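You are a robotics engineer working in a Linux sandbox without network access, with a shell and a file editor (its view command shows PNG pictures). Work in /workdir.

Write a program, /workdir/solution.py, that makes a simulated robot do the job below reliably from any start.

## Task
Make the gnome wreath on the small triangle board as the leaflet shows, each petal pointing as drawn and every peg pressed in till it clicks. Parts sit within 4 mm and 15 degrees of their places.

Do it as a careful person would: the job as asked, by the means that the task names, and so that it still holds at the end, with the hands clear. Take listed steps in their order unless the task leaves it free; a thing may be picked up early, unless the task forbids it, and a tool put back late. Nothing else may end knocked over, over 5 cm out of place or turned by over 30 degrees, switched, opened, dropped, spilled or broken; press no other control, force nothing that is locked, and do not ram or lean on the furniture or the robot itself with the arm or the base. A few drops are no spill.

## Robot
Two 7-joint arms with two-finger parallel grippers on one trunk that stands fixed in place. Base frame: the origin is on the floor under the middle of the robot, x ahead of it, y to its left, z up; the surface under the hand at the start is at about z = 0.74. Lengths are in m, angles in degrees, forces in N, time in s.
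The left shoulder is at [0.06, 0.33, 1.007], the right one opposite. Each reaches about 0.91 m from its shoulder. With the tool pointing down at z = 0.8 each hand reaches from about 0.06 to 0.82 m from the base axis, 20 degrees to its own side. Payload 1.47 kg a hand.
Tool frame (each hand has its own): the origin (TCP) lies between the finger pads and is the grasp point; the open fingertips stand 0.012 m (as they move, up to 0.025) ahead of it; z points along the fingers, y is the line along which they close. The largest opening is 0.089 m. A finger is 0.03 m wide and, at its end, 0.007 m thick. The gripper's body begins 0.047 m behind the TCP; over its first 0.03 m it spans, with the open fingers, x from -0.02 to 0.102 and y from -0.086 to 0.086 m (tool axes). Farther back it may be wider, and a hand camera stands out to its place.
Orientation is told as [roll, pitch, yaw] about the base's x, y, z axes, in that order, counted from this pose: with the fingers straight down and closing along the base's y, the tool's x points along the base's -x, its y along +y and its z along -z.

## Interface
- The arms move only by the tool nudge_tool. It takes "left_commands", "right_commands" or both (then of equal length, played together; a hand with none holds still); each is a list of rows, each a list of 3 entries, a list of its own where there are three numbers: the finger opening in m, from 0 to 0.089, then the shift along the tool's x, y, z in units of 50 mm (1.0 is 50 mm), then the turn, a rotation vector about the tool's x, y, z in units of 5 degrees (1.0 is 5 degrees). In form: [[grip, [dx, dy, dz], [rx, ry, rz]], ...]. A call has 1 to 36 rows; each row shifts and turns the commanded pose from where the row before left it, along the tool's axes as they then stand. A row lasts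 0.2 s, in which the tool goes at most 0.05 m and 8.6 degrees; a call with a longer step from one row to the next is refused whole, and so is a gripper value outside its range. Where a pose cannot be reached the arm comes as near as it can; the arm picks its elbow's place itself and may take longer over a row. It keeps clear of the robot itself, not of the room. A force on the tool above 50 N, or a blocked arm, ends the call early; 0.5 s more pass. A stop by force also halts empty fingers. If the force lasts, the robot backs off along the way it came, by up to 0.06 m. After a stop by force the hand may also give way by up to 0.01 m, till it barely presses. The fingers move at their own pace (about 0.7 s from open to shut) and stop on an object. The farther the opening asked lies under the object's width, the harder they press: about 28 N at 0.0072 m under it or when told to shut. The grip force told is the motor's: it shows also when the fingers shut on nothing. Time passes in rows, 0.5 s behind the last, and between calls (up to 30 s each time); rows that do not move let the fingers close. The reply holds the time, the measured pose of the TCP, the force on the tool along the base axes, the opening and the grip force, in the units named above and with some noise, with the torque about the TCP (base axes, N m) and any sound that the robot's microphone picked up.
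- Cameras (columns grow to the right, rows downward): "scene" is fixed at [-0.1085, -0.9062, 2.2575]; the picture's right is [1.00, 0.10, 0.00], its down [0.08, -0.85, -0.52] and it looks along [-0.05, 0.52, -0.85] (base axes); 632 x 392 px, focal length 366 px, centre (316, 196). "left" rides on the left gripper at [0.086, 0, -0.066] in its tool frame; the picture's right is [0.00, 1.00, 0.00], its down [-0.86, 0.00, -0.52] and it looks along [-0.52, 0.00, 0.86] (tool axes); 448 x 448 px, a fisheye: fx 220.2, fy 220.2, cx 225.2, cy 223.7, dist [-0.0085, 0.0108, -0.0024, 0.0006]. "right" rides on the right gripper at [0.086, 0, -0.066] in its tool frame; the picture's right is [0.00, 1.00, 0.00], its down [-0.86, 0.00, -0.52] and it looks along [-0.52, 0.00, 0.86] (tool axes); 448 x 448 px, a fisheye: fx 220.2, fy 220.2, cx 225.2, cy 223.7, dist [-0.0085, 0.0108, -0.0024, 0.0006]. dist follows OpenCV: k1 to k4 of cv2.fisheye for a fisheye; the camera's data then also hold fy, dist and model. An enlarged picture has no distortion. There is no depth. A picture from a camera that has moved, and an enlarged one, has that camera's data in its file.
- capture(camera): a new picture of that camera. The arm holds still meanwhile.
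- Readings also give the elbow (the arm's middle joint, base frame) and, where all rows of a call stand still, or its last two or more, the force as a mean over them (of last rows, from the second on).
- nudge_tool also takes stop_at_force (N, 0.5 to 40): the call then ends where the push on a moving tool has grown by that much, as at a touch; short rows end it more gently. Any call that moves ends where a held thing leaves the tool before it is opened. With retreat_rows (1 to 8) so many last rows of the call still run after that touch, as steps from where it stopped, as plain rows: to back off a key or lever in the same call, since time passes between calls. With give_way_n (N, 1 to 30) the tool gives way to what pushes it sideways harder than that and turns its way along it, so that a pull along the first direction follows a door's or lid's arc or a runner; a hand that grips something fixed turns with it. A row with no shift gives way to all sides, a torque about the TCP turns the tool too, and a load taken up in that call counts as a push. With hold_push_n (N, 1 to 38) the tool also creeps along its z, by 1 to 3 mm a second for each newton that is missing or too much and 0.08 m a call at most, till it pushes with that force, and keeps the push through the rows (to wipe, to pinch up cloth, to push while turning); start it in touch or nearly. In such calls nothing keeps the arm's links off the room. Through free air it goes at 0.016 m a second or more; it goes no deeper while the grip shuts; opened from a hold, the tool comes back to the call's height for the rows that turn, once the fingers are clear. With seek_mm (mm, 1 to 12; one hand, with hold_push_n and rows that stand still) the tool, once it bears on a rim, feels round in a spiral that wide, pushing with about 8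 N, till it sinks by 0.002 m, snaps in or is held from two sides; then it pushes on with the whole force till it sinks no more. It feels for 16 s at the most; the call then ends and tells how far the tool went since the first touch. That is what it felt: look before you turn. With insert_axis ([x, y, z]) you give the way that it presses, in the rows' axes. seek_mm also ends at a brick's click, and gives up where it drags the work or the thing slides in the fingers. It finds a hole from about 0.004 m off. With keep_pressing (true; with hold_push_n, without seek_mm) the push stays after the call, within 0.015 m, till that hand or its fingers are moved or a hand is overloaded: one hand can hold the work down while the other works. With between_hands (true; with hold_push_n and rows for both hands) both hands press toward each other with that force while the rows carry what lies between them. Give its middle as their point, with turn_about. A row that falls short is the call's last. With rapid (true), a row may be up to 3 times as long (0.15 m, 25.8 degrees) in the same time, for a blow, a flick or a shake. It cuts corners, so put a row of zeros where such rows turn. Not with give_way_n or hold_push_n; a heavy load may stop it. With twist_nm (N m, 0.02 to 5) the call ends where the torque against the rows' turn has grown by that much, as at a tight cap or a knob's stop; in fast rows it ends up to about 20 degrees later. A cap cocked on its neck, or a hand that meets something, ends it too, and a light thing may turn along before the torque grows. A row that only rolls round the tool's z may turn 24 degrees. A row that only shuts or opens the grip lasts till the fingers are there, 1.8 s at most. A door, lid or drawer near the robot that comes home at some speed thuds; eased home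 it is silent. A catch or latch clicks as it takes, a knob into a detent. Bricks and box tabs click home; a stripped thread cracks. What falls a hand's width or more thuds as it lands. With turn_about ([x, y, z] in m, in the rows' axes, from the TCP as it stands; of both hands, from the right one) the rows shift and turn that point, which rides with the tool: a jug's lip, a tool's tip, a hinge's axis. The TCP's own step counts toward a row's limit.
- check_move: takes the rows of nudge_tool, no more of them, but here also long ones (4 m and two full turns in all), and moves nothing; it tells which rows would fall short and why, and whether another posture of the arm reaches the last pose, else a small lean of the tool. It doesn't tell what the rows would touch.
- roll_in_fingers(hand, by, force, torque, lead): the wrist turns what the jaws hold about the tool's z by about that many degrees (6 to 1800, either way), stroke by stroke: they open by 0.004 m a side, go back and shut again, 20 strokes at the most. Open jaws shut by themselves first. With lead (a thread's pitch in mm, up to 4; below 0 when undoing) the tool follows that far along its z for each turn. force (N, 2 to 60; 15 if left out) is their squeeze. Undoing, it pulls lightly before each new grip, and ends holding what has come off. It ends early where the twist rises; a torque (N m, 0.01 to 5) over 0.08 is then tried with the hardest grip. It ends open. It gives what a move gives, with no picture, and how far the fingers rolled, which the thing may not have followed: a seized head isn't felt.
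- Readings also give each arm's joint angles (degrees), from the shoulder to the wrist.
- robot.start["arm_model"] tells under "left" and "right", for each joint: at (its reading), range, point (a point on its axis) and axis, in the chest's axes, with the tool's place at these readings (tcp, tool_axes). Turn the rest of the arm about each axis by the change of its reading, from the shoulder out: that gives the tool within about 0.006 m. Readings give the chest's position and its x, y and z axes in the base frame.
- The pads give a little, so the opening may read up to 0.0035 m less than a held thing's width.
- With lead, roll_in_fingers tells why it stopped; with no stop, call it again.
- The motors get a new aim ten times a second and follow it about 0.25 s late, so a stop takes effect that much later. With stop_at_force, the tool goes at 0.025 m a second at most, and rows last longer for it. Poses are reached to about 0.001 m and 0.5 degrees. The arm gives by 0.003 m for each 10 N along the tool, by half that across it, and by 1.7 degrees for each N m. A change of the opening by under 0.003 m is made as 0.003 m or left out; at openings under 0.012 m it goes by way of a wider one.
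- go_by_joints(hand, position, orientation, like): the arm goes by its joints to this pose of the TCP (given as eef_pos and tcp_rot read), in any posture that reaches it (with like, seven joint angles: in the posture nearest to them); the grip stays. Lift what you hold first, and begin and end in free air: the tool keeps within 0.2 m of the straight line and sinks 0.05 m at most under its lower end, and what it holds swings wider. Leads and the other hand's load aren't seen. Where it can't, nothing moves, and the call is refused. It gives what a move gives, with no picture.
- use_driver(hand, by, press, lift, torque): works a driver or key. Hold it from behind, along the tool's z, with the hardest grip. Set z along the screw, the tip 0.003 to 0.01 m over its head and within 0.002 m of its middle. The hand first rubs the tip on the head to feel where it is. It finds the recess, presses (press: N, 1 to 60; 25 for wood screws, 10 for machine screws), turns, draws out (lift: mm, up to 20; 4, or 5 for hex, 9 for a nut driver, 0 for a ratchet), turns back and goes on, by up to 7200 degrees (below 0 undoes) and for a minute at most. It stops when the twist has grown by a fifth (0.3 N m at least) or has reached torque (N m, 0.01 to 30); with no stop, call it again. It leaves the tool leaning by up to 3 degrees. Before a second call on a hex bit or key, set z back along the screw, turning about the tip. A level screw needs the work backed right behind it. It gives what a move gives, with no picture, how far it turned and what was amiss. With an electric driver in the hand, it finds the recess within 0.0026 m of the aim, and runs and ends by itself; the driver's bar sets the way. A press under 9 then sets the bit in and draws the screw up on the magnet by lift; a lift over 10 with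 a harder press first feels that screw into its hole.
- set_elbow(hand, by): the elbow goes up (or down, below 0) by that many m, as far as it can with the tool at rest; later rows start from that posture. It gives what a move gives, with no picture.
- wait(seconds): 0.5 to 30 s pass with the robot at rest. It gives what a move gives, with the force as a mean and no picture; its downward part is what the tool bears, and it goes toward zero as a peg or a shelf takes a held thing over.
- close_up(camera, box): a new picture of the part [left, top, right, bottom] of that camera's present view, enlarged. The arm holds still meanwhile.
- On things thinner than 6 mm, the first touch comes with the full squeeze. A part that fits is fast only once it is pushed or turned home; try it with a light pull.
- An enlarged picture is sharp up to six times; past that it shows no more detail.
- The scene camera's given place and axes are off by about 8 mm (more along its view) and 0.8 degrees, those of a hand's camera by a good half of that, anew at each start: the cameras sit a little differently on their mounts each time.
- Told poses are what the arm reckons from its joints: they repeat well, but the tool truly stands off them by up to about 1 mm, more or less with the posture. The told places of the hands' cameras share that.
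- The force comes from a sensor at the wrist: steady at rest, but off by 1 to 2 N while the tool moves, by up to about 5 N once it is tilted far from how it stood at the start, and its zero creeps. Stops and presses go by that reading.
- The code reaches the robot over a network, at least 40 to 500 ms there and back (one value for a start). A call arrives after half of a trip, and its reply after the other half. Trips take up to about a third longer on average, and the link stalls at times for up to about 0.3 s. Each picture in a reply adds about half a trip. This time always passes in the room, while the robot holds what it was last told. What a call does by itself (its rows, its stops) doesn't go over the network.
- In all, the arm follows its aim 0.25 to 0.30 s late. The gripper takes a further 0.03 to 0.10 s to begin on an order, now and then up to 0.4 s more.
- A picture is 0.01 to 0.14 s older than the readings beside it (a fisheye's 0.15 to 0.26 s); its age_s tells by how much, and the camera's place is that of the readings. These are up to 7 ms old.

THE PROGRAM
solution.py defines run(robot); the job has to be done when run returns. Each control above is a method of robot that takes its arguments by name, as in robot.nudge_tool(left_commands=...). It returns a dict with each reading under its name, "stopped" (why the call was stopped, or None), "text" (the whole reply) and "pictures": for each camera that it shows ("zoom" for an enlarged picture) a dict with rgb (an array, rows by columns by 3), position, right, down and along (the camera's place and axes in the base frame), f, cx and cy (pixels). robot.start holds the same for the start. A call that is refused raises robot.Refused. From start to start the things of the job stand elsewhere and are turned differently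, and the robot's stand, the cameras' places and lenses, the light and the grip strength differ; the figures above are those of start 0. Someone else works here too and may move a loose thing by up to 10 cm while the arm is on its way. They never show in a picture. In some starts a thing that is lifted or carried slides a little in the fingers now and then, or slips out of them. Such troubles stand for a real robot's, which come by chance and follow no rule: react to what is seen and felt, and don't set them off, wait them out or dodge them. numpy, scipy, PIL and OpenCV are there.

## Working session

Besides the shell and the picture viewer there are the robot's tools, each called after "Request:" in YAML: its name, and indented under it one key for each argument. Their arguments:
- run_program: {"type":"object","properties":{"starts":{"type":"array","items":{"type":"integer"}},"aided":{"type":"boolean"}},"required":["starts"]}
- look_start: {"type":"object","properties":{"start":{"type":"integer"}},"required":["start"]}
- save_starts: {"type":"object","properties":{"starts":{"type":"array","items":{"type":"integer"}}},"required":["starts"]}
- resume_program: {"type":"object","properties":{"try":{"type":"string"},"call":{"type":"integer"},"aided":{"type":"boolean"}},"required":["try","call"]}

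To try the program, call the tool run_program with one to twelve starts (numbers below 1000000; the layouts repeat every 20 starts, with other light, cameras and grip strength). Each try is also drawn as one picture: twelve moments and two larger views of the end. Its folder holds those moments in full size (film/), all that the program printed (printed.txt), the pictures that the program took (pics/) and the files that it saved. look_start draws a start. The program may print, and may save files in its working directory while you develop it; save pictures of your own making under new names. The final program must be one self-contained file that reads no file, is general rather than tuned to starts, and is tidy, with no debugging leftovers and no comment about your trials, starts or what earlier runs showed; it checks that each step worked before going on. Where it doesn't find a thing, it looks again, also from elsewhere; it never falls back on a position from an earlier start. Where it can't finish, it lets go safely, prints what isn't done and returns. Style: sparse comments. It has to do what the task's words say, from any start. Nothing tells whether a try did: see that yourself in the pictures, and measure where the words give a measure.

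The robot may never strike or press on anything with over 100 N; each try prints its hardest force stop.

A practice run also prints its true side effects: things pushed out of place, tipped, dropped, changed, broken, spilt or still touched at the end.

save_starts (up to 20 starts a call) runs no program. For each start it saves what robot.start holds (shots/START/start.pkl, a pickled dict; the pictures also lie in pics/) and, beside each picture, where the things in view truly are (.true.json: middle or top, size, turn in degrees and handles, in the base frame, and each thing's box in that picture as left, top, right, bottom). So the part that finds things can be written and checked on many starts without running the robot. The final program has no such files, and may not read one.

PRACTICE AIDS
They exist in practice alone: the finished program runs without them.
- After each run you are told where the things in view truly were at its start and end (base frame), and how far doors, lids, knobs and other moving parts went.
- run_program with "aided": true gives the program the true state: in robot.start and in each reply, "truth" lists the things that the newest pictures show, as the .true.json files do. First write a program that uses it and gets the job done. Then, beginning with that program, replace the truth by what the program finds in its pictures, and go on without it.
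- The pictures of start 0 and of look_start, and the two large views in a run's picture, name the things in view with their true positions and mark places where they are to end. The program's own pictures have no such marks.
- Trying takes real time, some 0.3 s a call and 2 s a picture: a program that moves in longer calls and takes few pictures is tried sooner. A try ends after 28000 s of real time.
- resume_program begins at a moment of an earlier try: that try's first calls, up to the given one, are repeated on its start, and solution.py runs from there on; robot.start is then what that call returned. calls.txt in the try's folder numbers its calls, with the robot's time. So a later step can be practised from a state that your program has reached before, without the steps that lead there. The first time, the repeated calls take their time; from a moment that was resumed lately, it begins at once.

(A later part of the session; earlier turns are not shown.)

```bash
cd /workdir && ls && ls src && wc -l src/*.py && cat src/a_core.py src/b_shapes.py
```

```text
__pycache__
ba0.py
ba1.py
ba2.py
base.py
build.sh
cal0.pkl
cal_all.py
cals.pkl
cals2.pkl
clouds.pkl
data.py
data2.py
data3.py
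fit4.py
fitdims.py
fitkit.py
fitparts.py
hold1.py
hold2.py
kit0.py
log.txt
mont.py
mos.py
pics
rect.py
runs
se1.py
se2.py
se3.py
shots
show_kit.py
solution.py
src
st0.py
st1.py
st2.py
st3.py
start0
stitch.py
tints.py
tmp
a_core.py
b_shapes.py
c_arm.py
d_camera.py
dev_collect.py
dev_collect2.py
dev_collect3.py
dev_ho.py
dev_log.py
dev_tab.py
e_track.py
f_models.py
g_scan.py
h_setup.py
i_scene.py
  100 src/a_core.py
  110 src/b_shapes.py
  187 src/c_arm.py
  101 src/d_camera.py
   31 src/dev_collect.py
   47 src/dev_collect2.py
   16 src/dev_collect3.py
   41 src/dev_ho.py
   32 src/dev_log.py
    3 src/dev_tab.py
   79 src/e_track.py
  101 src/f_models.py
  139 src/g_scan.py
   75 src/h_setup.py
  146 src/i_scene.py
 1208 total
"""Builds the gnome wreath: finds the kit and its parts with the hand cameras, plans grasps and
hand-overs against a model of the table, and presses each peg in until it clicks."""
from collections import namedtuple
from functools import cached_property, lru_cache

import cv2
import numpy as np
from scipy import ndimage
from scipy.optimize import least_squares
from scipy.sparse import coo_matrix
from scipy.sparse.csgraph import connected_components
from scipy.spatial import ConvexHull, cKDTree
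from scipy.spatial.transform import Rotation

MM = 0.001
DEG = np.pi / 180
X, Y, Z = np.eye(3)


# ---------------------------------------------------------------- geometry

def unit(v):
    return v / (np.linalg.norm(v, axis=-1, keepdims=True) + 1e-12)


def rot(v):
    return cv2.Rodrigues(np.asarray(v, float))[0]


def rotvec(R):
    return cv2.Rodrigues(np.ascontiguousarray(R[:3, :3]))[0].ravel()


def pose(R=None, p=(0, 0, 0)):
    T = np.eye(4)
    T[:3, 3] = p
    if R is not None:
        T[:3, :3] = R
    return T


def shift(p):
    return pose(None, p)


def twist(v):
    """Pose from a shift and a rotation vector."""
    return pose(rot(v[3:6]), v[:3])


def inv(T):
    return pose(T[:3, :3].T, -T[:3, :3].T @ T[:3, 3])


def apply(T, points):
    return np.asarray(points) @ T[:3, :3].T + T[:3, 3]


def between(a, b):
    """The smallest rotation vector that turns direction a into b."""
    axis = np.cross(a, b)
    if np.linalg.norm(axis) < 1e-9:
        axis = np.cross(a, X if abs(a[0]) < 0.9 else Y)
    return unit(axis) * np.arccos(np.clip(a @ b, -1, 1))


def angle(a, b):
    return np.arccos(np.clip(unit(a) @ unit(b), -1, 1))


def wrap(a):
    return (a + np.pi) % (2 * np.pi) - np.pi


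def heading(yaw):
    return np.array([np.cos(yaw), np.sin(yaw), 0.0])


TOOL_DOWN = np.diag([-1.0, 1.0, -1.0])


def tool_rotation(yaw, lean=(0, 0, 0)):
    return rot(lean) @ rot(Z * yaw) @ TOOL_DOWN


def yaw_and_lean(R):
    lean = between(-Z, R[:3, 2])
    flat = rot(-lean) @ R[:3, :3] @ TOOL_DOWN
    return np.arctan2(flat[1, 0], flat[0, 0]), lean


def from_rpy(rpy):
    r, p, y = np.radians(rpy)
    return rot(Z * y) @ rot(Y * p) @ rot(X * r) @ TOOL_DOWN


def to_rpy(R):
    M = R[:3, :3] @ TOOL_DOWN
    return np.degrees([np.arctan2(M[2, 1], M[2, 2]), -np.arcsin(np.clip(M[2, 0], -1, 1)),
                       np.arctan2(M[1, 0], M[0, 0])]).tolist()


# ---------------------------------------------------------------- shapes

def across(axis):
    u = unit(np.cross(axis, X if abs(axis[0]) < 0.9 else Y))
    return u, np.cross(axis, u)


def directions(count):
    """Unit vectors spread evenly over the sphere."""
    z = 1 - (2 * np.arange(count) + 1) / count
    turn = np.arange(count) * np.pi * (3 - np.sqrt(5))
    return np.c_[np.sqrt(1 - z * z) * np.cos(turn), np.sqrt(1 - z * z) * np.sin(turn), z]


def thin_out(points, spacing):
    return points[np.unique(np.round(points / spacing), axis=0, return_index=True)[1]]


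def box(xs, ys, zs):
    return np.array([(x, y, z) for x in xs for y in ys for z in zs], float)


def lathe(*rings, sides=16, at=(0, 0)):
    """Corners of a body of revolution about z, from (height, radius) pairs."""
    turn = np.arange(sides) * 2 * np.pi / sides
    return np.vstack([np.c_[at[0] + r * np.cos(turn), at[1] + r * np.sin(turn), np.full(sides, z)] for z, r in rings])


# How each colour stands out from the wood and the table, in the tones of View.tones.
WHITE, RED, BLUE, PEACH = (0.45, -1.0, -1.7), (0.0, 1.5, -0.5), (0.0, -1.2, -1.0), (0.0, 2.0, -2.0)


class Solid:
    """A union of convex pieces, each given by its corners in millimetres."""

    def __init__(self, *pieces, contrasts=None):
        self.contrasts = np.array(contrasts or [WHITE] * len(pieces))
        self.hulls = [ConvexHull(piece * MM) for piece in pieces]
        self.pieces = [hull.points[hull.vertices] for hull in self.hulls]
        self.corners = np.vstack(self.pieces)
        self.middle = (self.corners.min(0) + self.corners.max(0)) / 2
        self.radius = np.linalg.norm(self.corners - self.middle, axis=1).max()
        planes = [np.unique(hull.equations.round(7), axis=0) for hull in self.hulls]
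        self.firsts = np.cumsum([0] + [len(p) for p in planes[:-1]])
        self.normals, self.offsets = np.vstack(planes)[:, :3], np.vstack(planes)[:, 3:]

    def distance(self, points):
        """How far the points lie outside, at least; below zero inside."""
        return np.maximum.reduceat(self.normals @ points.T + self.offsets, self.firsts).min(0)

    def entry(self, eye, points):
        """Where the rays from the eye enter, as a share of the way to the points."""
        closing = self.normals @ (points - eye).T
        share = -(self.normals @ eye[:, None] + self.offsets) / np.where(closing == 0, 1e-12, closing)
        enters = np.maximum.reduceat(np.where(closing < 0, share, 0), self.firsts)
        leaves = np.minimum.reduceat(np.where(closing < 0, np.inf, share), self.firsts)
        return np.where((enters < leaves) & (enters > 0), enters, np.inf).min(0)

    def outline(self, eye, spacing):
        """Points of the silhouette seen from the eye, their outward normals and their contrasts."""
        axis = unit(self.middle - eye)
        plane = np.array(across(axis)).T
        points, normals = [], []
        for corners in self.pieces:
            flat = (corners - eye) @ plane / ((corners - eye) @ axis)[:, None]
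            order = cv2.convexHull(flat.astype(np.float32), returnPoints=False)[:, 0]
            sides = np.roll(corners[order], -1, 0) - corners[order]
            lengths = np.linalg.norm(np.cross(sides, axis), axis=1)
            marks = np.arange(min(spacing, lengths.sum()) / 2, lengths.sum(), spacing)
            k = np.searchsorted(np.cumsum(lengths), marks)
            points.append(corners[order][k] + sides[k] * (1 - (np.cumsum(lengths)[k] - marks) / lengths[k])[:, None])
            normals.append(unit(np.cross(sides[k], points[-1] - eye)))
        contrasts = np.repeat(self.contrasts, [len(p) for p in points], axis=0)
        points, normals = np.vstack(points), np.vstack(normals)
        free = np.isinf(self.entry(eye, points + 0.6 * MM * normals))
        return points[free], normals[free], contrasts[free]

    @cached_property
    def skin(self):
        """Points all over the surface."""
        corners = np.vstack([hull.points[hull.simplices] for hull in self.hulls])
        areas = np.linalg.norm(np.cross(corners[:, 1] - corners[:, 0], corners[:, 2] - corners[:, 0]), axis=1) / 2
        chance = np.random.default_rng(0)
        picks = chance.choice(len(areas), int(areas.sum() / (1.5 * MM) ** 2), p=areas / areas.sum())
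        points = np.einsum('ij,ijk->ik', chance.dirichlet([0.7] * 3, len(picks)), corners[picks])
        points = thin_out(np.vstack([self.corners, points]), 3 * MM)
        return points[self.distance(points) > -0.5 * MM]


def fingertip(width):
    """How far the fingertips stand ahead of the TCP at this opening."""
    return np.sqrt(0.055 ** 2 - (width / 2 - 0.0078) ** 2) - 0.030


@lru_cache(maxsize=None)
def gripper_at(millimetres):
    w, tip = millimetres / 2, fingertip(millimetres * MM) / MM
    finger = [box((-16, 16), (w, w + 7.5), (tip - 40, tip)),
              box((-9, 9), (w, w + 14.5), (tip - 40, tip - 9)),
              np.vstack([box((-16, 16), (w + 4, w + 20), (tip - 53, tip - 39)),
                         box((-16, 16), (4, 58 + 0.63 * w), (-62, -42))])]
    return Solid(*finger, *[piece * [1, -1, 1] for piece in finger],
                 box((-21, 21), (-46, 46), (-130, -47)), box((0, 112), (-32, 32), (-110, -58)),
                 box((-59, -20), (-20, 20), (-126, -84)), box((-45, 45), (-48, 48), (-300, -105)))


def gripper(width):
    return gripper_at(int(round(width / MM)))
```

```bash
cd /workdir && cat src/c_arm.py src/d_camera.py
```

```text
# ---------------------------------------------------------------- arms

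FULL_OPEN = 0.089
STILL = [0.0, 0.0, 0.0]


class Kinematics:
    def __init__(self, model, chest):
        self.zero = np.radians(model['at'])
        self.limits = np.radians(model['range'])
        self.points = apply(chest, model['point'])
        self.axes = unit(np.array(model['axis']) @ chest[:3, :3].T)
        self.tool = chest @ pose(rot(rotvec(np.array(model['tool_axes']).T)), model['tcp'])
        self.shoulder = self.points[0]

    def forward(self, q):
        R, t = np.eye(3), np.zeros(3)
        points, axes = np.empty((7, 3)), np.empty((7, 3))
        for k in range(7):
            points[k], axes[k] = R @ self.points[k] + t, R @ self.axes[k]
            R = R @ rot(self.axes[k] * (q[k] - self.zero[k]))
            t = points[k] - R @ self.points[k]
        return pose(R, t) @ self.tool, points, axes

    def solve(self, goal, q, steps=25):
        """Joint angles near q that reach the goal, or None."""
        for _ in range(steps):
            T, points, axes = self.forward(q)
            error = np.r_[goal[:3, 3] - T[:3, 3], 0.3 * rotvec(goal[:3, :3] @ T[:3, :3].T)]
            if np.linalg.norm(error) < MM:
                return q
            J = np.r_[np.cross(axes, T[:3, 3] - points).T, 0.3 * axes.T]
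            step = J.T @ np.linalg.solve(J @ J.T + 4e-4 * np.eye(6), error)
            q = q + step * min(1.0, 0.5 / np.abs(step).max())
            q[:6] = np.clip(q[:6], self.limits[:6, 0] + 0.1, self.limits[:6, 1] - 0.1)
        return None


class Arm:
    def __init__(self, hands, side):
        self.hands, self.side = hands, side
        self.sign = 1 if side == 'left' else -1
        start = hands.robot.start
        chest = pose(np.array(start['chest axes']).T, start['chest position'])
        self.kin = Kinematics(start['arm_model'][side], chest)
        self.mount, self.cast = CAMERA_MOUNT, np.zeros(3)
        self.opening = FULL_OPEN
        self.read(start)
        self.aim = self.T
        self.home_q = self.q

    @property
    def other(self):
        return self.hands.left if self.side == 'right' else self.hands.right

    def read(self, reply):
        self.T = pose(from_rpy(reply[self.side + '_tcp_rot']), reply[self.side + '_eef_pos'])
        self.q = np.radians(reply[self.side + '_joint angles'])
        self.width = reply[self.side + '_grip_width']
        self.force = np.array(reply[self.side + '_force'])

    def path(self, goal, step, turn):
        """Poses on the straight way to the goal, rolling the way that the wrist allows."""
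        (yaw0, lean0), (yaw1, lean1) = yaw_and_lean(self.aim), yaw_and_lean(goal)
        p0, p1 = self.aim[:3, 3], goal[:3, 3]

        def way(roll, count):
            return [pose(tool_rotation(yaw0 + s * roll, lean0 + s * (lean1 - lean0)), p0 + s * (p1 - p0))
                    for s in np.arange(1, count + 1) / count]

        roll = wrap(yaw1 - yaw0)
        if abs(roll) > 10 * DEG or np.linalg.norm(p1 - p0) > 0.15:
            q = self.q
            for T in way(roll, 6):
                solved = self.kin.solve(T, q)
                q = q if solved is None else solved
            if abs(q[6]) > 190 * DEG:
                roll -= 2 * np.pi * np.sign(q[6]) * self.sign
        sweep = np.hypot(roll, np.linalg.norm(lean1 - lean0))
        return way(roll, int(np.ceil(max(np.linalg.norm(p1 - p0) / step, sweep / turn, 1))))

    def rows(self, poses):
        rows, last = [], self.aim
        for T in poses:
            step = inv(last) @ T
            rows.append([self.opening, (step[:3, 3] / 0.05).tolist(), (rotvec(step) / (5 * DEG)).tolist()])
            last = T
        return rows

    def play(self, poses, **options):
        """Sends the poses as rows; tells whether they all ran and were reached."""
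        for k in range(0, len(poses), 36):
            reply = self.hands.call('nudge_tool', **{self.side + '_commands': self.rows(poses[k:k + 36])}, **options)
            self.aim = poses[k:k + 36][-1]
            if reply['stopped'] or 'out of reach' in reply['text'] or 'hold_push_n' in options:
                self.aim = self.T
                if reply['stopped'] or not self.is_at(poses[k:k + 36][-1]):
                    return False
        return True

    def is_at(self, T, distance=3 * MM, turn=2 * DEG):
        error = inv(self.T) @ T
        return np.linalg.norm(error[:3, 3]) < distance and np.linalg.norm(rotvec(error)) < turn

    def move(self, goal, step=0.04, turn=8 * DEG, rest=0, **options):
        return self.play(self.path(goal, step, turn) + [goal] * rest, **options)

    def set_opening(self, opening):
        self.opening = float(np.clip(opening, 0, FULL_OPEN))
        return self.play([self.aim] * 3)

    def look(self, target, radius):
        """An enlarged picture of what lies within radius of the target."""
        q = apply(inv(self.T @ self.mount), target)
        lens = self.hands.robot.start['pictures'][self.side]
        centre = np.array([lens['cx'], lens['cy']])
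        half = np.clip(lens['f'] * np.arctan(radius / np.linalg.norm(q)), 38, 135)
        offset = unit(q[:2]) * min(lens['f'] * angle(q, Z), 180)
        while np.hypot(*(np.abs(offset) + half)) > 243 or np.abs(offset).max() + half > 218:
            offset, half = 0.99 * offset, max(0.97 * half, 38)
        box = [int(v) for v in np.r_[centre + offset - half, centre + offset + half]]
        reply = self.hands.call('close_up', camera=self.side, box=box)
        hands = [(arm.T, arm.width) for arm in (self, self.other)]
        return View(reply['pictures']['zoom'], self.side, self.T, self.mount, hands, self.cast)

    def facing(self, target, yaw, distance, slant, lean=(0, 0, 0)):
        """The tool pose that puts the target this far from the camera, slant off the tool's axis."""
        R = tool_rotation(yaw, lean)
        seen = CAMERA_MOUNT[:3, 3] + distance * np.array([-np.sin(slant), 0, np.cos(slant)])
        return pose(R, target - R @ seen)

    def bearing(self, point):
        d = point - self.kin.shoulder
        return np.arctan2(d[1], d[0])

    def upright(self, point, yaw):
        """The upright tool pose nearest to the point within easy reach."""
        out = (point - self.kin.shoulder) * [1, 1, 0]
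        return pose(tool_rotation(yaw), point - out + unit(out) * np.clip(np.linalg.norm(out), 0.24, 0.665))

    def fly_over(self, eyes):
        """Pictures straight down from these places, at the yaw that reaches them best."""
        def poses(yaw):
            return [eye - tool_rotation(yaw) @ CAMERA_MOUNT[:3, 3] for eye in eyes]

        def strain(yaw):
            out = np.linalg.norm((poses(yaw) - self.kin.shoulder)[:, :2], axis=1)
            return max(0, out.max() - 0.62) + max(0, 0.28 - out.min()) + 0.01 * abs(wrap(yaw - yaw_and_lean(self.aim)[0]))

        yaw = min(self.sign * np.arange(0, 271, 30) * DEG, key=strain)
        views = []
        for point in poses(yaw):
            self.move(self.upright(point, yaw), rest=2)
            views.append(self.look((self.T @ self.mount)[:3, 3] - 0.3 * Z, 0.16))
        return views

    def circle(self, target, radius, count=5):
        """Pictures from all round the target, taken by rolling the tool above it."""
        yaws = self.sign * np.linspace(10, 290, count) * DEG
        views = []
        for yaw in yaws[::-1] if self.q[6] > 0 else yaws:
            self.move(self.upright(target + 0.14 * Z, yaw), rest=2)
            views.append(self.look(target, radius))
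        return views

    def park(self):
        self.move(pose(tool_rotation(self.sign * 90 * DEG), [0.36, self.sign * 0.45, 1.05]))


class Hands:
    def __init__(self, robot):
        self.robot = robot
        self.clicks = 0
        self.left, self.right = Arm(self, 'left'), Arm(self, 'right')

    def __iter__(self):
        return iter((self.left, self.right))

    def call(self, control, **arguments):
        reply = getattr(self.robot, control)(**arguments)
        if 'left_eef_pos' in reply:
            for arm in self:
                arm.read(reply)
        self.clicks += any(sound in str(reply.get('heard')) for sound in ('snap', 'click'))
        return reply


# ---------------------------------------------------------------- cameras

CAMERA_MOUNT = pose(np.array([Y, [-0.8557, 0, -0.5175], [-0.5175, 0, 0.8557]]).T, [0.086, 0, -0.066])

# From the logarithms of the colours to brightness, red over green and green over blue.
TONES = np.array([[0.2, 1, 0], [0.4, -1, 1], [0.4, 0, -1]], np.float32)


class View:
    """An undistorted picture from a hand's camera, with both hands as they stood."""

    def __init__(self, picture, side, tool, mount, hands, cast=(0, 0, 0)):
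        self.rgb = np.ascontiguousarray(picture['rgb'])
        self.f = picture['f']
        self.centre = np.array([picture['cx'], picture['cy']]) - 0.5
        self.side, self.tool, self.hands, self.cast = side, tool, hands, cast
        self.size = np.array(self.rgb.shape[1::-1])
        self.set_mount(mount)

    def set_mount(self, mount):
        self.T = self.tool @ mount
        self.eye = self.T[:3, 3]

    def local(self, points):
        return (points - self.eye) @ self.T[:3, :3]

    def project(self, points):
        q = self.local(points)
        return self.f * q[..., :2] / np.maximum(q[..., 2:], 1e-3) + self.centre

    def rays(self, pixels):
        q = (np.asarray(pixels) - self.centre) / self.f
        return np.concatenate([q, np.ones_like(q[..., :1])], axis=-1) @ self.T[:3, :3].T

    def on_level(self, pixels, z):
        d = self.rays(pixels)
        return self.eye + d * (z - self.eye[2]) / np.minimum(d[..., 2:], -1e-3)

    @cached_property
    def light(self):
        return cv2.GaussianBlur(self.rgb.astype(np.float32), (0, 0), 0.8) + 8

    @property
    def tones(self):
        return (np.log(self.light) @ TONES - self.cast).astype(np.float32)

    def sample(self, picture, points):
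        pixels = self.project(points).astype(np.float32).reshape(len(points), -1, 2)
        values = cv2.remap(picture, pixels, None, cv2.INTER_LINEAR, borderMode=cv2.BORDER_REPLICATE)
        return values.reshape(points.shape[:-1] + picture.shape[2:])

    def tones_at(self, points):
        return np.log(self.sample(self.light, points[None])[0]) @ TONES - self.cast

    def holds(self, pixels, margin=0):
        return np.all((pixels >= margin) & (pixels <= self.size - 1 - margin), axis=-1)


def dark_dots(view, diameter):
    """Middles of the dark dots of about this many pixels across on a pale grey ground."""
    smooth = cv2.GaussianBlur(view.rgb.astype(np.float32), (0, 0), 0.7)
    size = 2 * int(diameter * 1.1) + 3
    ground = cv2.morphologyEx(smooth, cv2.MORPH_CLOSE, cv2.getStructuringElement(cv2.MORPH_ELLIPSE, (size, size)))
    depth = 1 - smooth[..., 2] / (ground[..., 2] + 1)
    labels, _ = ndimage.label((depth > 0.3) & (ground[..., 2] > 0.7 * ground[..., 0]) & (ground[..., 2] > 35))
    dots = []
    for k, (rows, cols) in enumerate(ndimage.find_objects(labels)):
        blob = labels[rows, cols] == k + 1
        if not 0.12 * diameter ** 2 < blob.sum() < 2.5 * diameter ** 2 or blob.mean() < 0.5:
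            continue
        top, left = max(rows.start - 2, 0), max(cols.start - 2, 0)
        weight = np.clip((depth[top:rows.stop + 2, left:cols.stop + 2] - 0.12) / 0.35, 0, 1)
        row, col = ndimage.center_of_mass(weight)
        dots.append((left + col, top + row))
    return np.array(dots).reshape(-1, 2)


def match_pattern(points, pattern, tolerance):
    """The level pose that lays the most pattern points on the points, and how many it lays."""
    found, model = points[:, 0] + 1j * points[:, 1], pattern[:, 0] + 1j * pattern[:, 1]
    i, j = np.triu_indices(len(found), 1)
    a, b = np.nonzero(np.abs(model[:, None] - model) > 0.07)
    m, n = np.nonzero(np.abs(np.abs(found[i] - found[j])[:, None] - np.abs(model[a] - model[b])) < tolerance)
    if not len(m):
        return None, 0
    turn = np.exp(1j * np.angle((found[j] - found[i])[m] / (model[b] - model[a])[n]))
    origin = (found[i] + found[j])[m] / 2 - turn * (model[a] + model[b])[n] / 2
    laid = origin[:, None] + turn[:, None] * model
    miss = cKDTree(points[:, :2]).query(np.stack([laid.real, laid.imag], -1), distance_upper_bound=tolerance)[0]
    k = np.argmin(np.minimum(miss, tolerance).sum(1))
    T = pose(rot(Z * np.angle(turn[k])), [origin[k].real, origin[k].imag, points[0, 2]])
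    return T, int((miss[k] < tolerance).sum())


def colour_cast(views, board):
    """The tint that a camera gives the grey board."""
    spots = apply(board, np.array([(x, y, 0) for x in range(-30, 31, 10) for y in range(-130, 60, 10)]) * MM)
    tones = [view.tones_at(spots)[view.holds(view.project(spots))] for view in views]
    return np.median(np.vstack(tones), axis=0) * [0, 1, 1]
```

```bash
cd /workdir && cat src/e_track.py src/f_models.py
```

```text
# ---------------------------------------------------------------- fitting a shape to pictures

def in_sight(view, points, screens):
    """Which points the picture shows, past the hands and the screens (pairs of solid and pose)."""
    seen = view.holds(view.project(points), 3)
    way = np.linalg.norm(points - view.eye, axis=1)
    for solid, T in [(gripper(width), T) for T, width in view.hands] + screens:
        back = inv(T)
        seen &= solid.entry(apply(back, view.eye), apply(back, points)) > 1 - 1.5 * MM / way
    return seen


def nearest_edges(view, points, normals, contrasts, span):
    """How far along each normal the likeliest edge lies, and how clear it is."""
    pixel = np.median(np.linalg.norm(view.project(points + MM * normals) - view.project(points), axis=1))
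    step = max(0.7 / pixel, 0.35) * MM
    marks = np.arange(-int(span / step) - 2, int(span / step) + 3) * step
    along = np.cross(normals, unit(points - view.eye))[:, None] * np.array([[-2], [0], [2]]) * step
    light = view.sample(view.light, (points[:, None] + along)[:, :, None] + normals[:, None, None] * marks[:, None])
    tones = light / light.mean((1, 2), keepdims=True) @ TONES
    change = np.gradient(tones.mean(1), axis=1)
    rise = np.maximum(-np.einsum('ijk,ik->ij', change, contrasts), 0) + 0.35 * np.linalg.norm(change, axis=-1)
    rise -= np.linalg.norm(tones[:, 2] - tones[:, 0], axis=-1) / 8
    rise *= 0.5 * MM / step
    before, here, after = rise[:, :-2], rise[:, 1:-1], rise[:, 2:]
    peaks = np.where((here >= before) & (here > after), np.maximum(here - 0.005, 0), 0)
    best = np.arange(len(points)), (peaks * np.exp(-(marks[1:-1] / span) ** 2)).argmax(1)
    fine = (after - before)[best] / np.maximum(2 * (2 * here - before - after)[best], 1e-6)
    return marks[1:-1][best[1]] + step * np.clip(fine, -1, 1), peaks[best] / (peaks[best] + 0.03)


def outline_edges(solid, T, views, screens, span, swell=0.0):
    found, spacing = [np.zeros((0, 8))], max(solid.radius / 25, 1.5 * MM)
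    for view in views:
        points, normals, contrasts = solid.outline(apply(inv(T), view.eye), spacing)
        points, normals = apply(T, points + swell * normals), normals @ T[:3, :3].T
        seen = in_sight(view, points + MM * normals, screens)
        if seen.any():
            offsets, clear = nearest_edges(view, points[seen], normals[seen], contrasts[seen], span)
            found.append(np.c_[points[seen], normals[seen], offsets, clear])
    found = np.vstack(found)
    return found[:, :3], found[:, 3:6], found[:, 6], found[:, 7]


ANY_WAY, LEVEL = (1, 1, 1, 1, 1, 1), (1, 1, 0, 0, 0, 1)
Fit = namedtuple('Fit', 'T score merit')


def track(solid, T, views, screens, spans=(4, 3, 2, 1.5), freedom=ANY_WAY):
    """The pose near T whose outline lies on the pictures' edges, with the share of it that does.

    Blur makes outlines swell or shrink, which is fitted as a seventh unknown.
    """
    stiffness = np.diag(np.r_[np.repeat([0.3, 3e-5], 3) / (np.square(freedom) + 1e-8), 10])
    pivot, total = apply(T, solid.middle), np.zeros(7)
    for span in np.array(spans) * MM:
        points, normals, offsets, clear = outline_edges(solid, T, views, screens, span, total[6])
        if len(points) < 12:
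            return Fit(T, 0.0, -np.inf)
        J = np.c_[normals, np.cross(points - pivot - total[:3], normals), np.ones(len(points))]
        step = np.zeros(7)
        for softness in (1, 0.5, 0.3, 0.25):
            weights = clear / (1 + ((offsets - J @ step) / (softness * span)) ** 2) ** 2
            step = np.linalg.solve(J.T * weights @ J + stiffness, J.T * weights @ offsets - stiffness @ total)
        matches = clear * np.exp(-((offsets - J @ step) / MM) ** 2)
        T = shift(pivot + total[:3]) @ twist(step) @ shift(-pivot - total[:3]) @ T
        total += step
    return Fit(T, matches.mean(), (matches - 0.2).sum() / len(views))


def best_fit(solid, starts, views, screens, penalty=lambda T: 0, freedom=ANY_WAY):
    """Tracks from many starts and drops the worse ones round by round."""
    for spans in ((5, 3.5), (3, 2), (2, 1.5)):
        fits = [track(solid, T, views, screens, spans, freedom) for T in starts]
        fits.sort(key=lambda fit: penalty(fit.T) - fit.merit)
        starts = [fit.T for fit in fits[:max(len(fits) // 4, 3)]]
    return fits[0]


# ---------------------------------------------------------------- the kit and its parts
# Sizes are in millimetres. The board's frame has its origin on top, between the brim's holes,
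# with y toward the tip. A part's frame has its origin at the foot, with the peg along -z.

TABLE_HEIGHT = 0.74
TABLE = -22.2 * MM
PEG = 11 * MM
LEAF_ROOT, LEAF_TIP = np.array([6.5, 0, 15.1]), np.array([84.0, 0, 49.0])
LEAF_AXIS = unit(LEAF_TIP - LEAF_ROOT)
LEAF_NORMAL = np.cross(LEAF_AXIS, Y)


def peg(x=0):
    return lathe((-11.2, 0.7), (-7.7, 3), (2, 3), sides=12, at=(x, 0))


def ball(radius, height):
    return directions(140) * radius * 1.008 + height * Z


def petal(colour):
    sections = [(0, 7, 3), (0.22, 15.5, 3.8), (0.36, 19.5, 4.2), (0.5, 21.5, 4.1), (0.64, 20, 3.8),
                (0.78, 15.5, 2.7), (0.9, 8.6, 1.5), (1, 1.2, 0.5)]
    ring = lathe((0, 1), sides=8)
    leaf = np.vstack([LEAF_ROOT + s * (LEAF_TIP - LEAF_ROOT) + ring[:, :1] * wide * Y + ring[:, 1:2] * thick * LEAF_NORMAL
                      for s, wide, thick in sections])
    return Solid(lathe((0, 8.5), (22.6, 8.5)), leaf, peg(), contrasts=[colour, colour, WHITE])


def snowflake():
    arm = box((-2.7, 2.7), (0, 24), (0.8, 3.6))
    twigs = [box((-1.9, 1.9), (0, 7.4), (0.8, 3.6)) @ rot(Z * side).T + 15 * Y for side in (-1, 1)]
    blue = [piece @ rot(Z * k * 60 * DEG).T for k in range(6) for piece in [arm] + twigs]
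    knob = lathe((1, 7.3), (10.5, 7.3), (14, 6.3), (16.8, 3.6), (17.8, 0.1))
    return Solid(*blue, knob, peg(), contrasts=[BLUE] * 18 + [WHITE] * 2)


def brim():
    body = np.vstack([box((-82.5, 82.5), (-12, 12), (35, 34)), box((-83.5, 83.5), (-15.5, 15.5), (6, 30)),
                      box((-79, 79), (-12, 12), (0, 1))])
    return Solid(body, peg(-40), peg(40))


SOLIDS = {
    'white petal': petal(WHITE),
    'red petal': petal(RED),
    'brim': brim(),
    'nose': Solid(ball(20.8, 20.5), peg(), contrasts=[PEACH, WHITE]),
    'pompom': Solid(ball(19.4, 24), lathe((0, 6), (10, 6)), peg()),
    'snowflake': snowflake(),
}


def seat(x, y, z=0, turn=0):
    return pose(rot(Z * turn * DEG), np.array([x, y, z]) * MM)


# The leaflet's steps, in their order.
STEPS = (
    [('white petal', seat(x, y, turn=-90)) for x, y in
     ((0, -146), (44, -134), (-44, -134), (88, -121), (-88, -121), (22, -94), (-22, -94), (66, -81), (-66, -81))]
    + [('brim', seat(0, 0)), ('nose', seat(0, -43))]
    + [('white petal', seat(x, -41, turn=-90)) for x in (54, -54)]
    + [('red petal', seat(x, y, turn=90)) for x, y in ((23, 75), (-23, 75), (0, 35), (46, 35), (-46, 35))]
    + [('pompom', seat(0, 182)), ('snowflake', seat(0, 0, 35))])

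HOLES = np.array([T[:3, 3] for kind, T in STEPS if kind not in ('brim', 'snowflake')] + [X * 0.04, X * -0.04])

HOLDERS = (
    [('white petal', seat(x, -259.8, 1, -90)) for x in range(-135, 136, 54)]
    + [('white petal', seat(x, -366.8, 1, -90)) for x in range(-108, 109, 54)]
    + [('red petal', seat(x, 336, 1, 90)) for x in range(-120, 121, 60)]
    + [('brim', seat(55, 270.5, 1)), ('nose', seat(-105, 270.5, 1)),
       ('pompom', seat(-110, 193, 1)), ('snowflake', seat(110, 193, 1))])

BOARD = Solid(np.vstack([lathe((-13, 10), (0, 10), at=at) for at in ((118, -150.6), (-118, -150.6), (7, 188), (-7, 188))]))

RACKS = Solid(
    box((-164.5, 164.5), (-451, 428), (-22, -13)),
    box((-148, 148), (-273, -247), (-13, 1)), box((-148, 148), (-298.5, -292), (-13, 27.5)),
    box((-121, 121), (-380, -354), (-13, 1)), box((-121, 121), (-405.5, -399), (-13, 27.5)),
    box((-133, 133), (323, 349), (-13, 1)), box((-133, 133), (368, 374.5), (-13, 27.5)),
    box((-125, 125), (257.5, 284), (-13, 1)),
    box((-123, -97), (180, 206), (-13, 1)), box((97, 123), (180, 206), (-13, 1)))

# The least share of its outline and of its colour that the pictures must show of a part.
EVIDENCE = {'white petal': (0.4, 0.5), 'red petal': (0.4, 0.6), 'brim': (0.45, 0.7), 'nose': (0.3, 0.7),
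            'pompom': (0.28, 0.6), 'snowflake': (0.3, 0.4)}


def has_colour(kind, tones):
    red, yellow = tones[..., 1], tones[..., 2]
    if kind == 'red petal':
        return red > 0.7
    if kind == 'snowflake':
        return (red < -0.08) & (yellow < -0.04)
    if kind == 'nose':
        return (red > 0.12) & (red < 0.6) & (red - yellow > -0.07)
    return (np.abs(red) < 0.13) & (np.abs(yellow) < 0.2)
```

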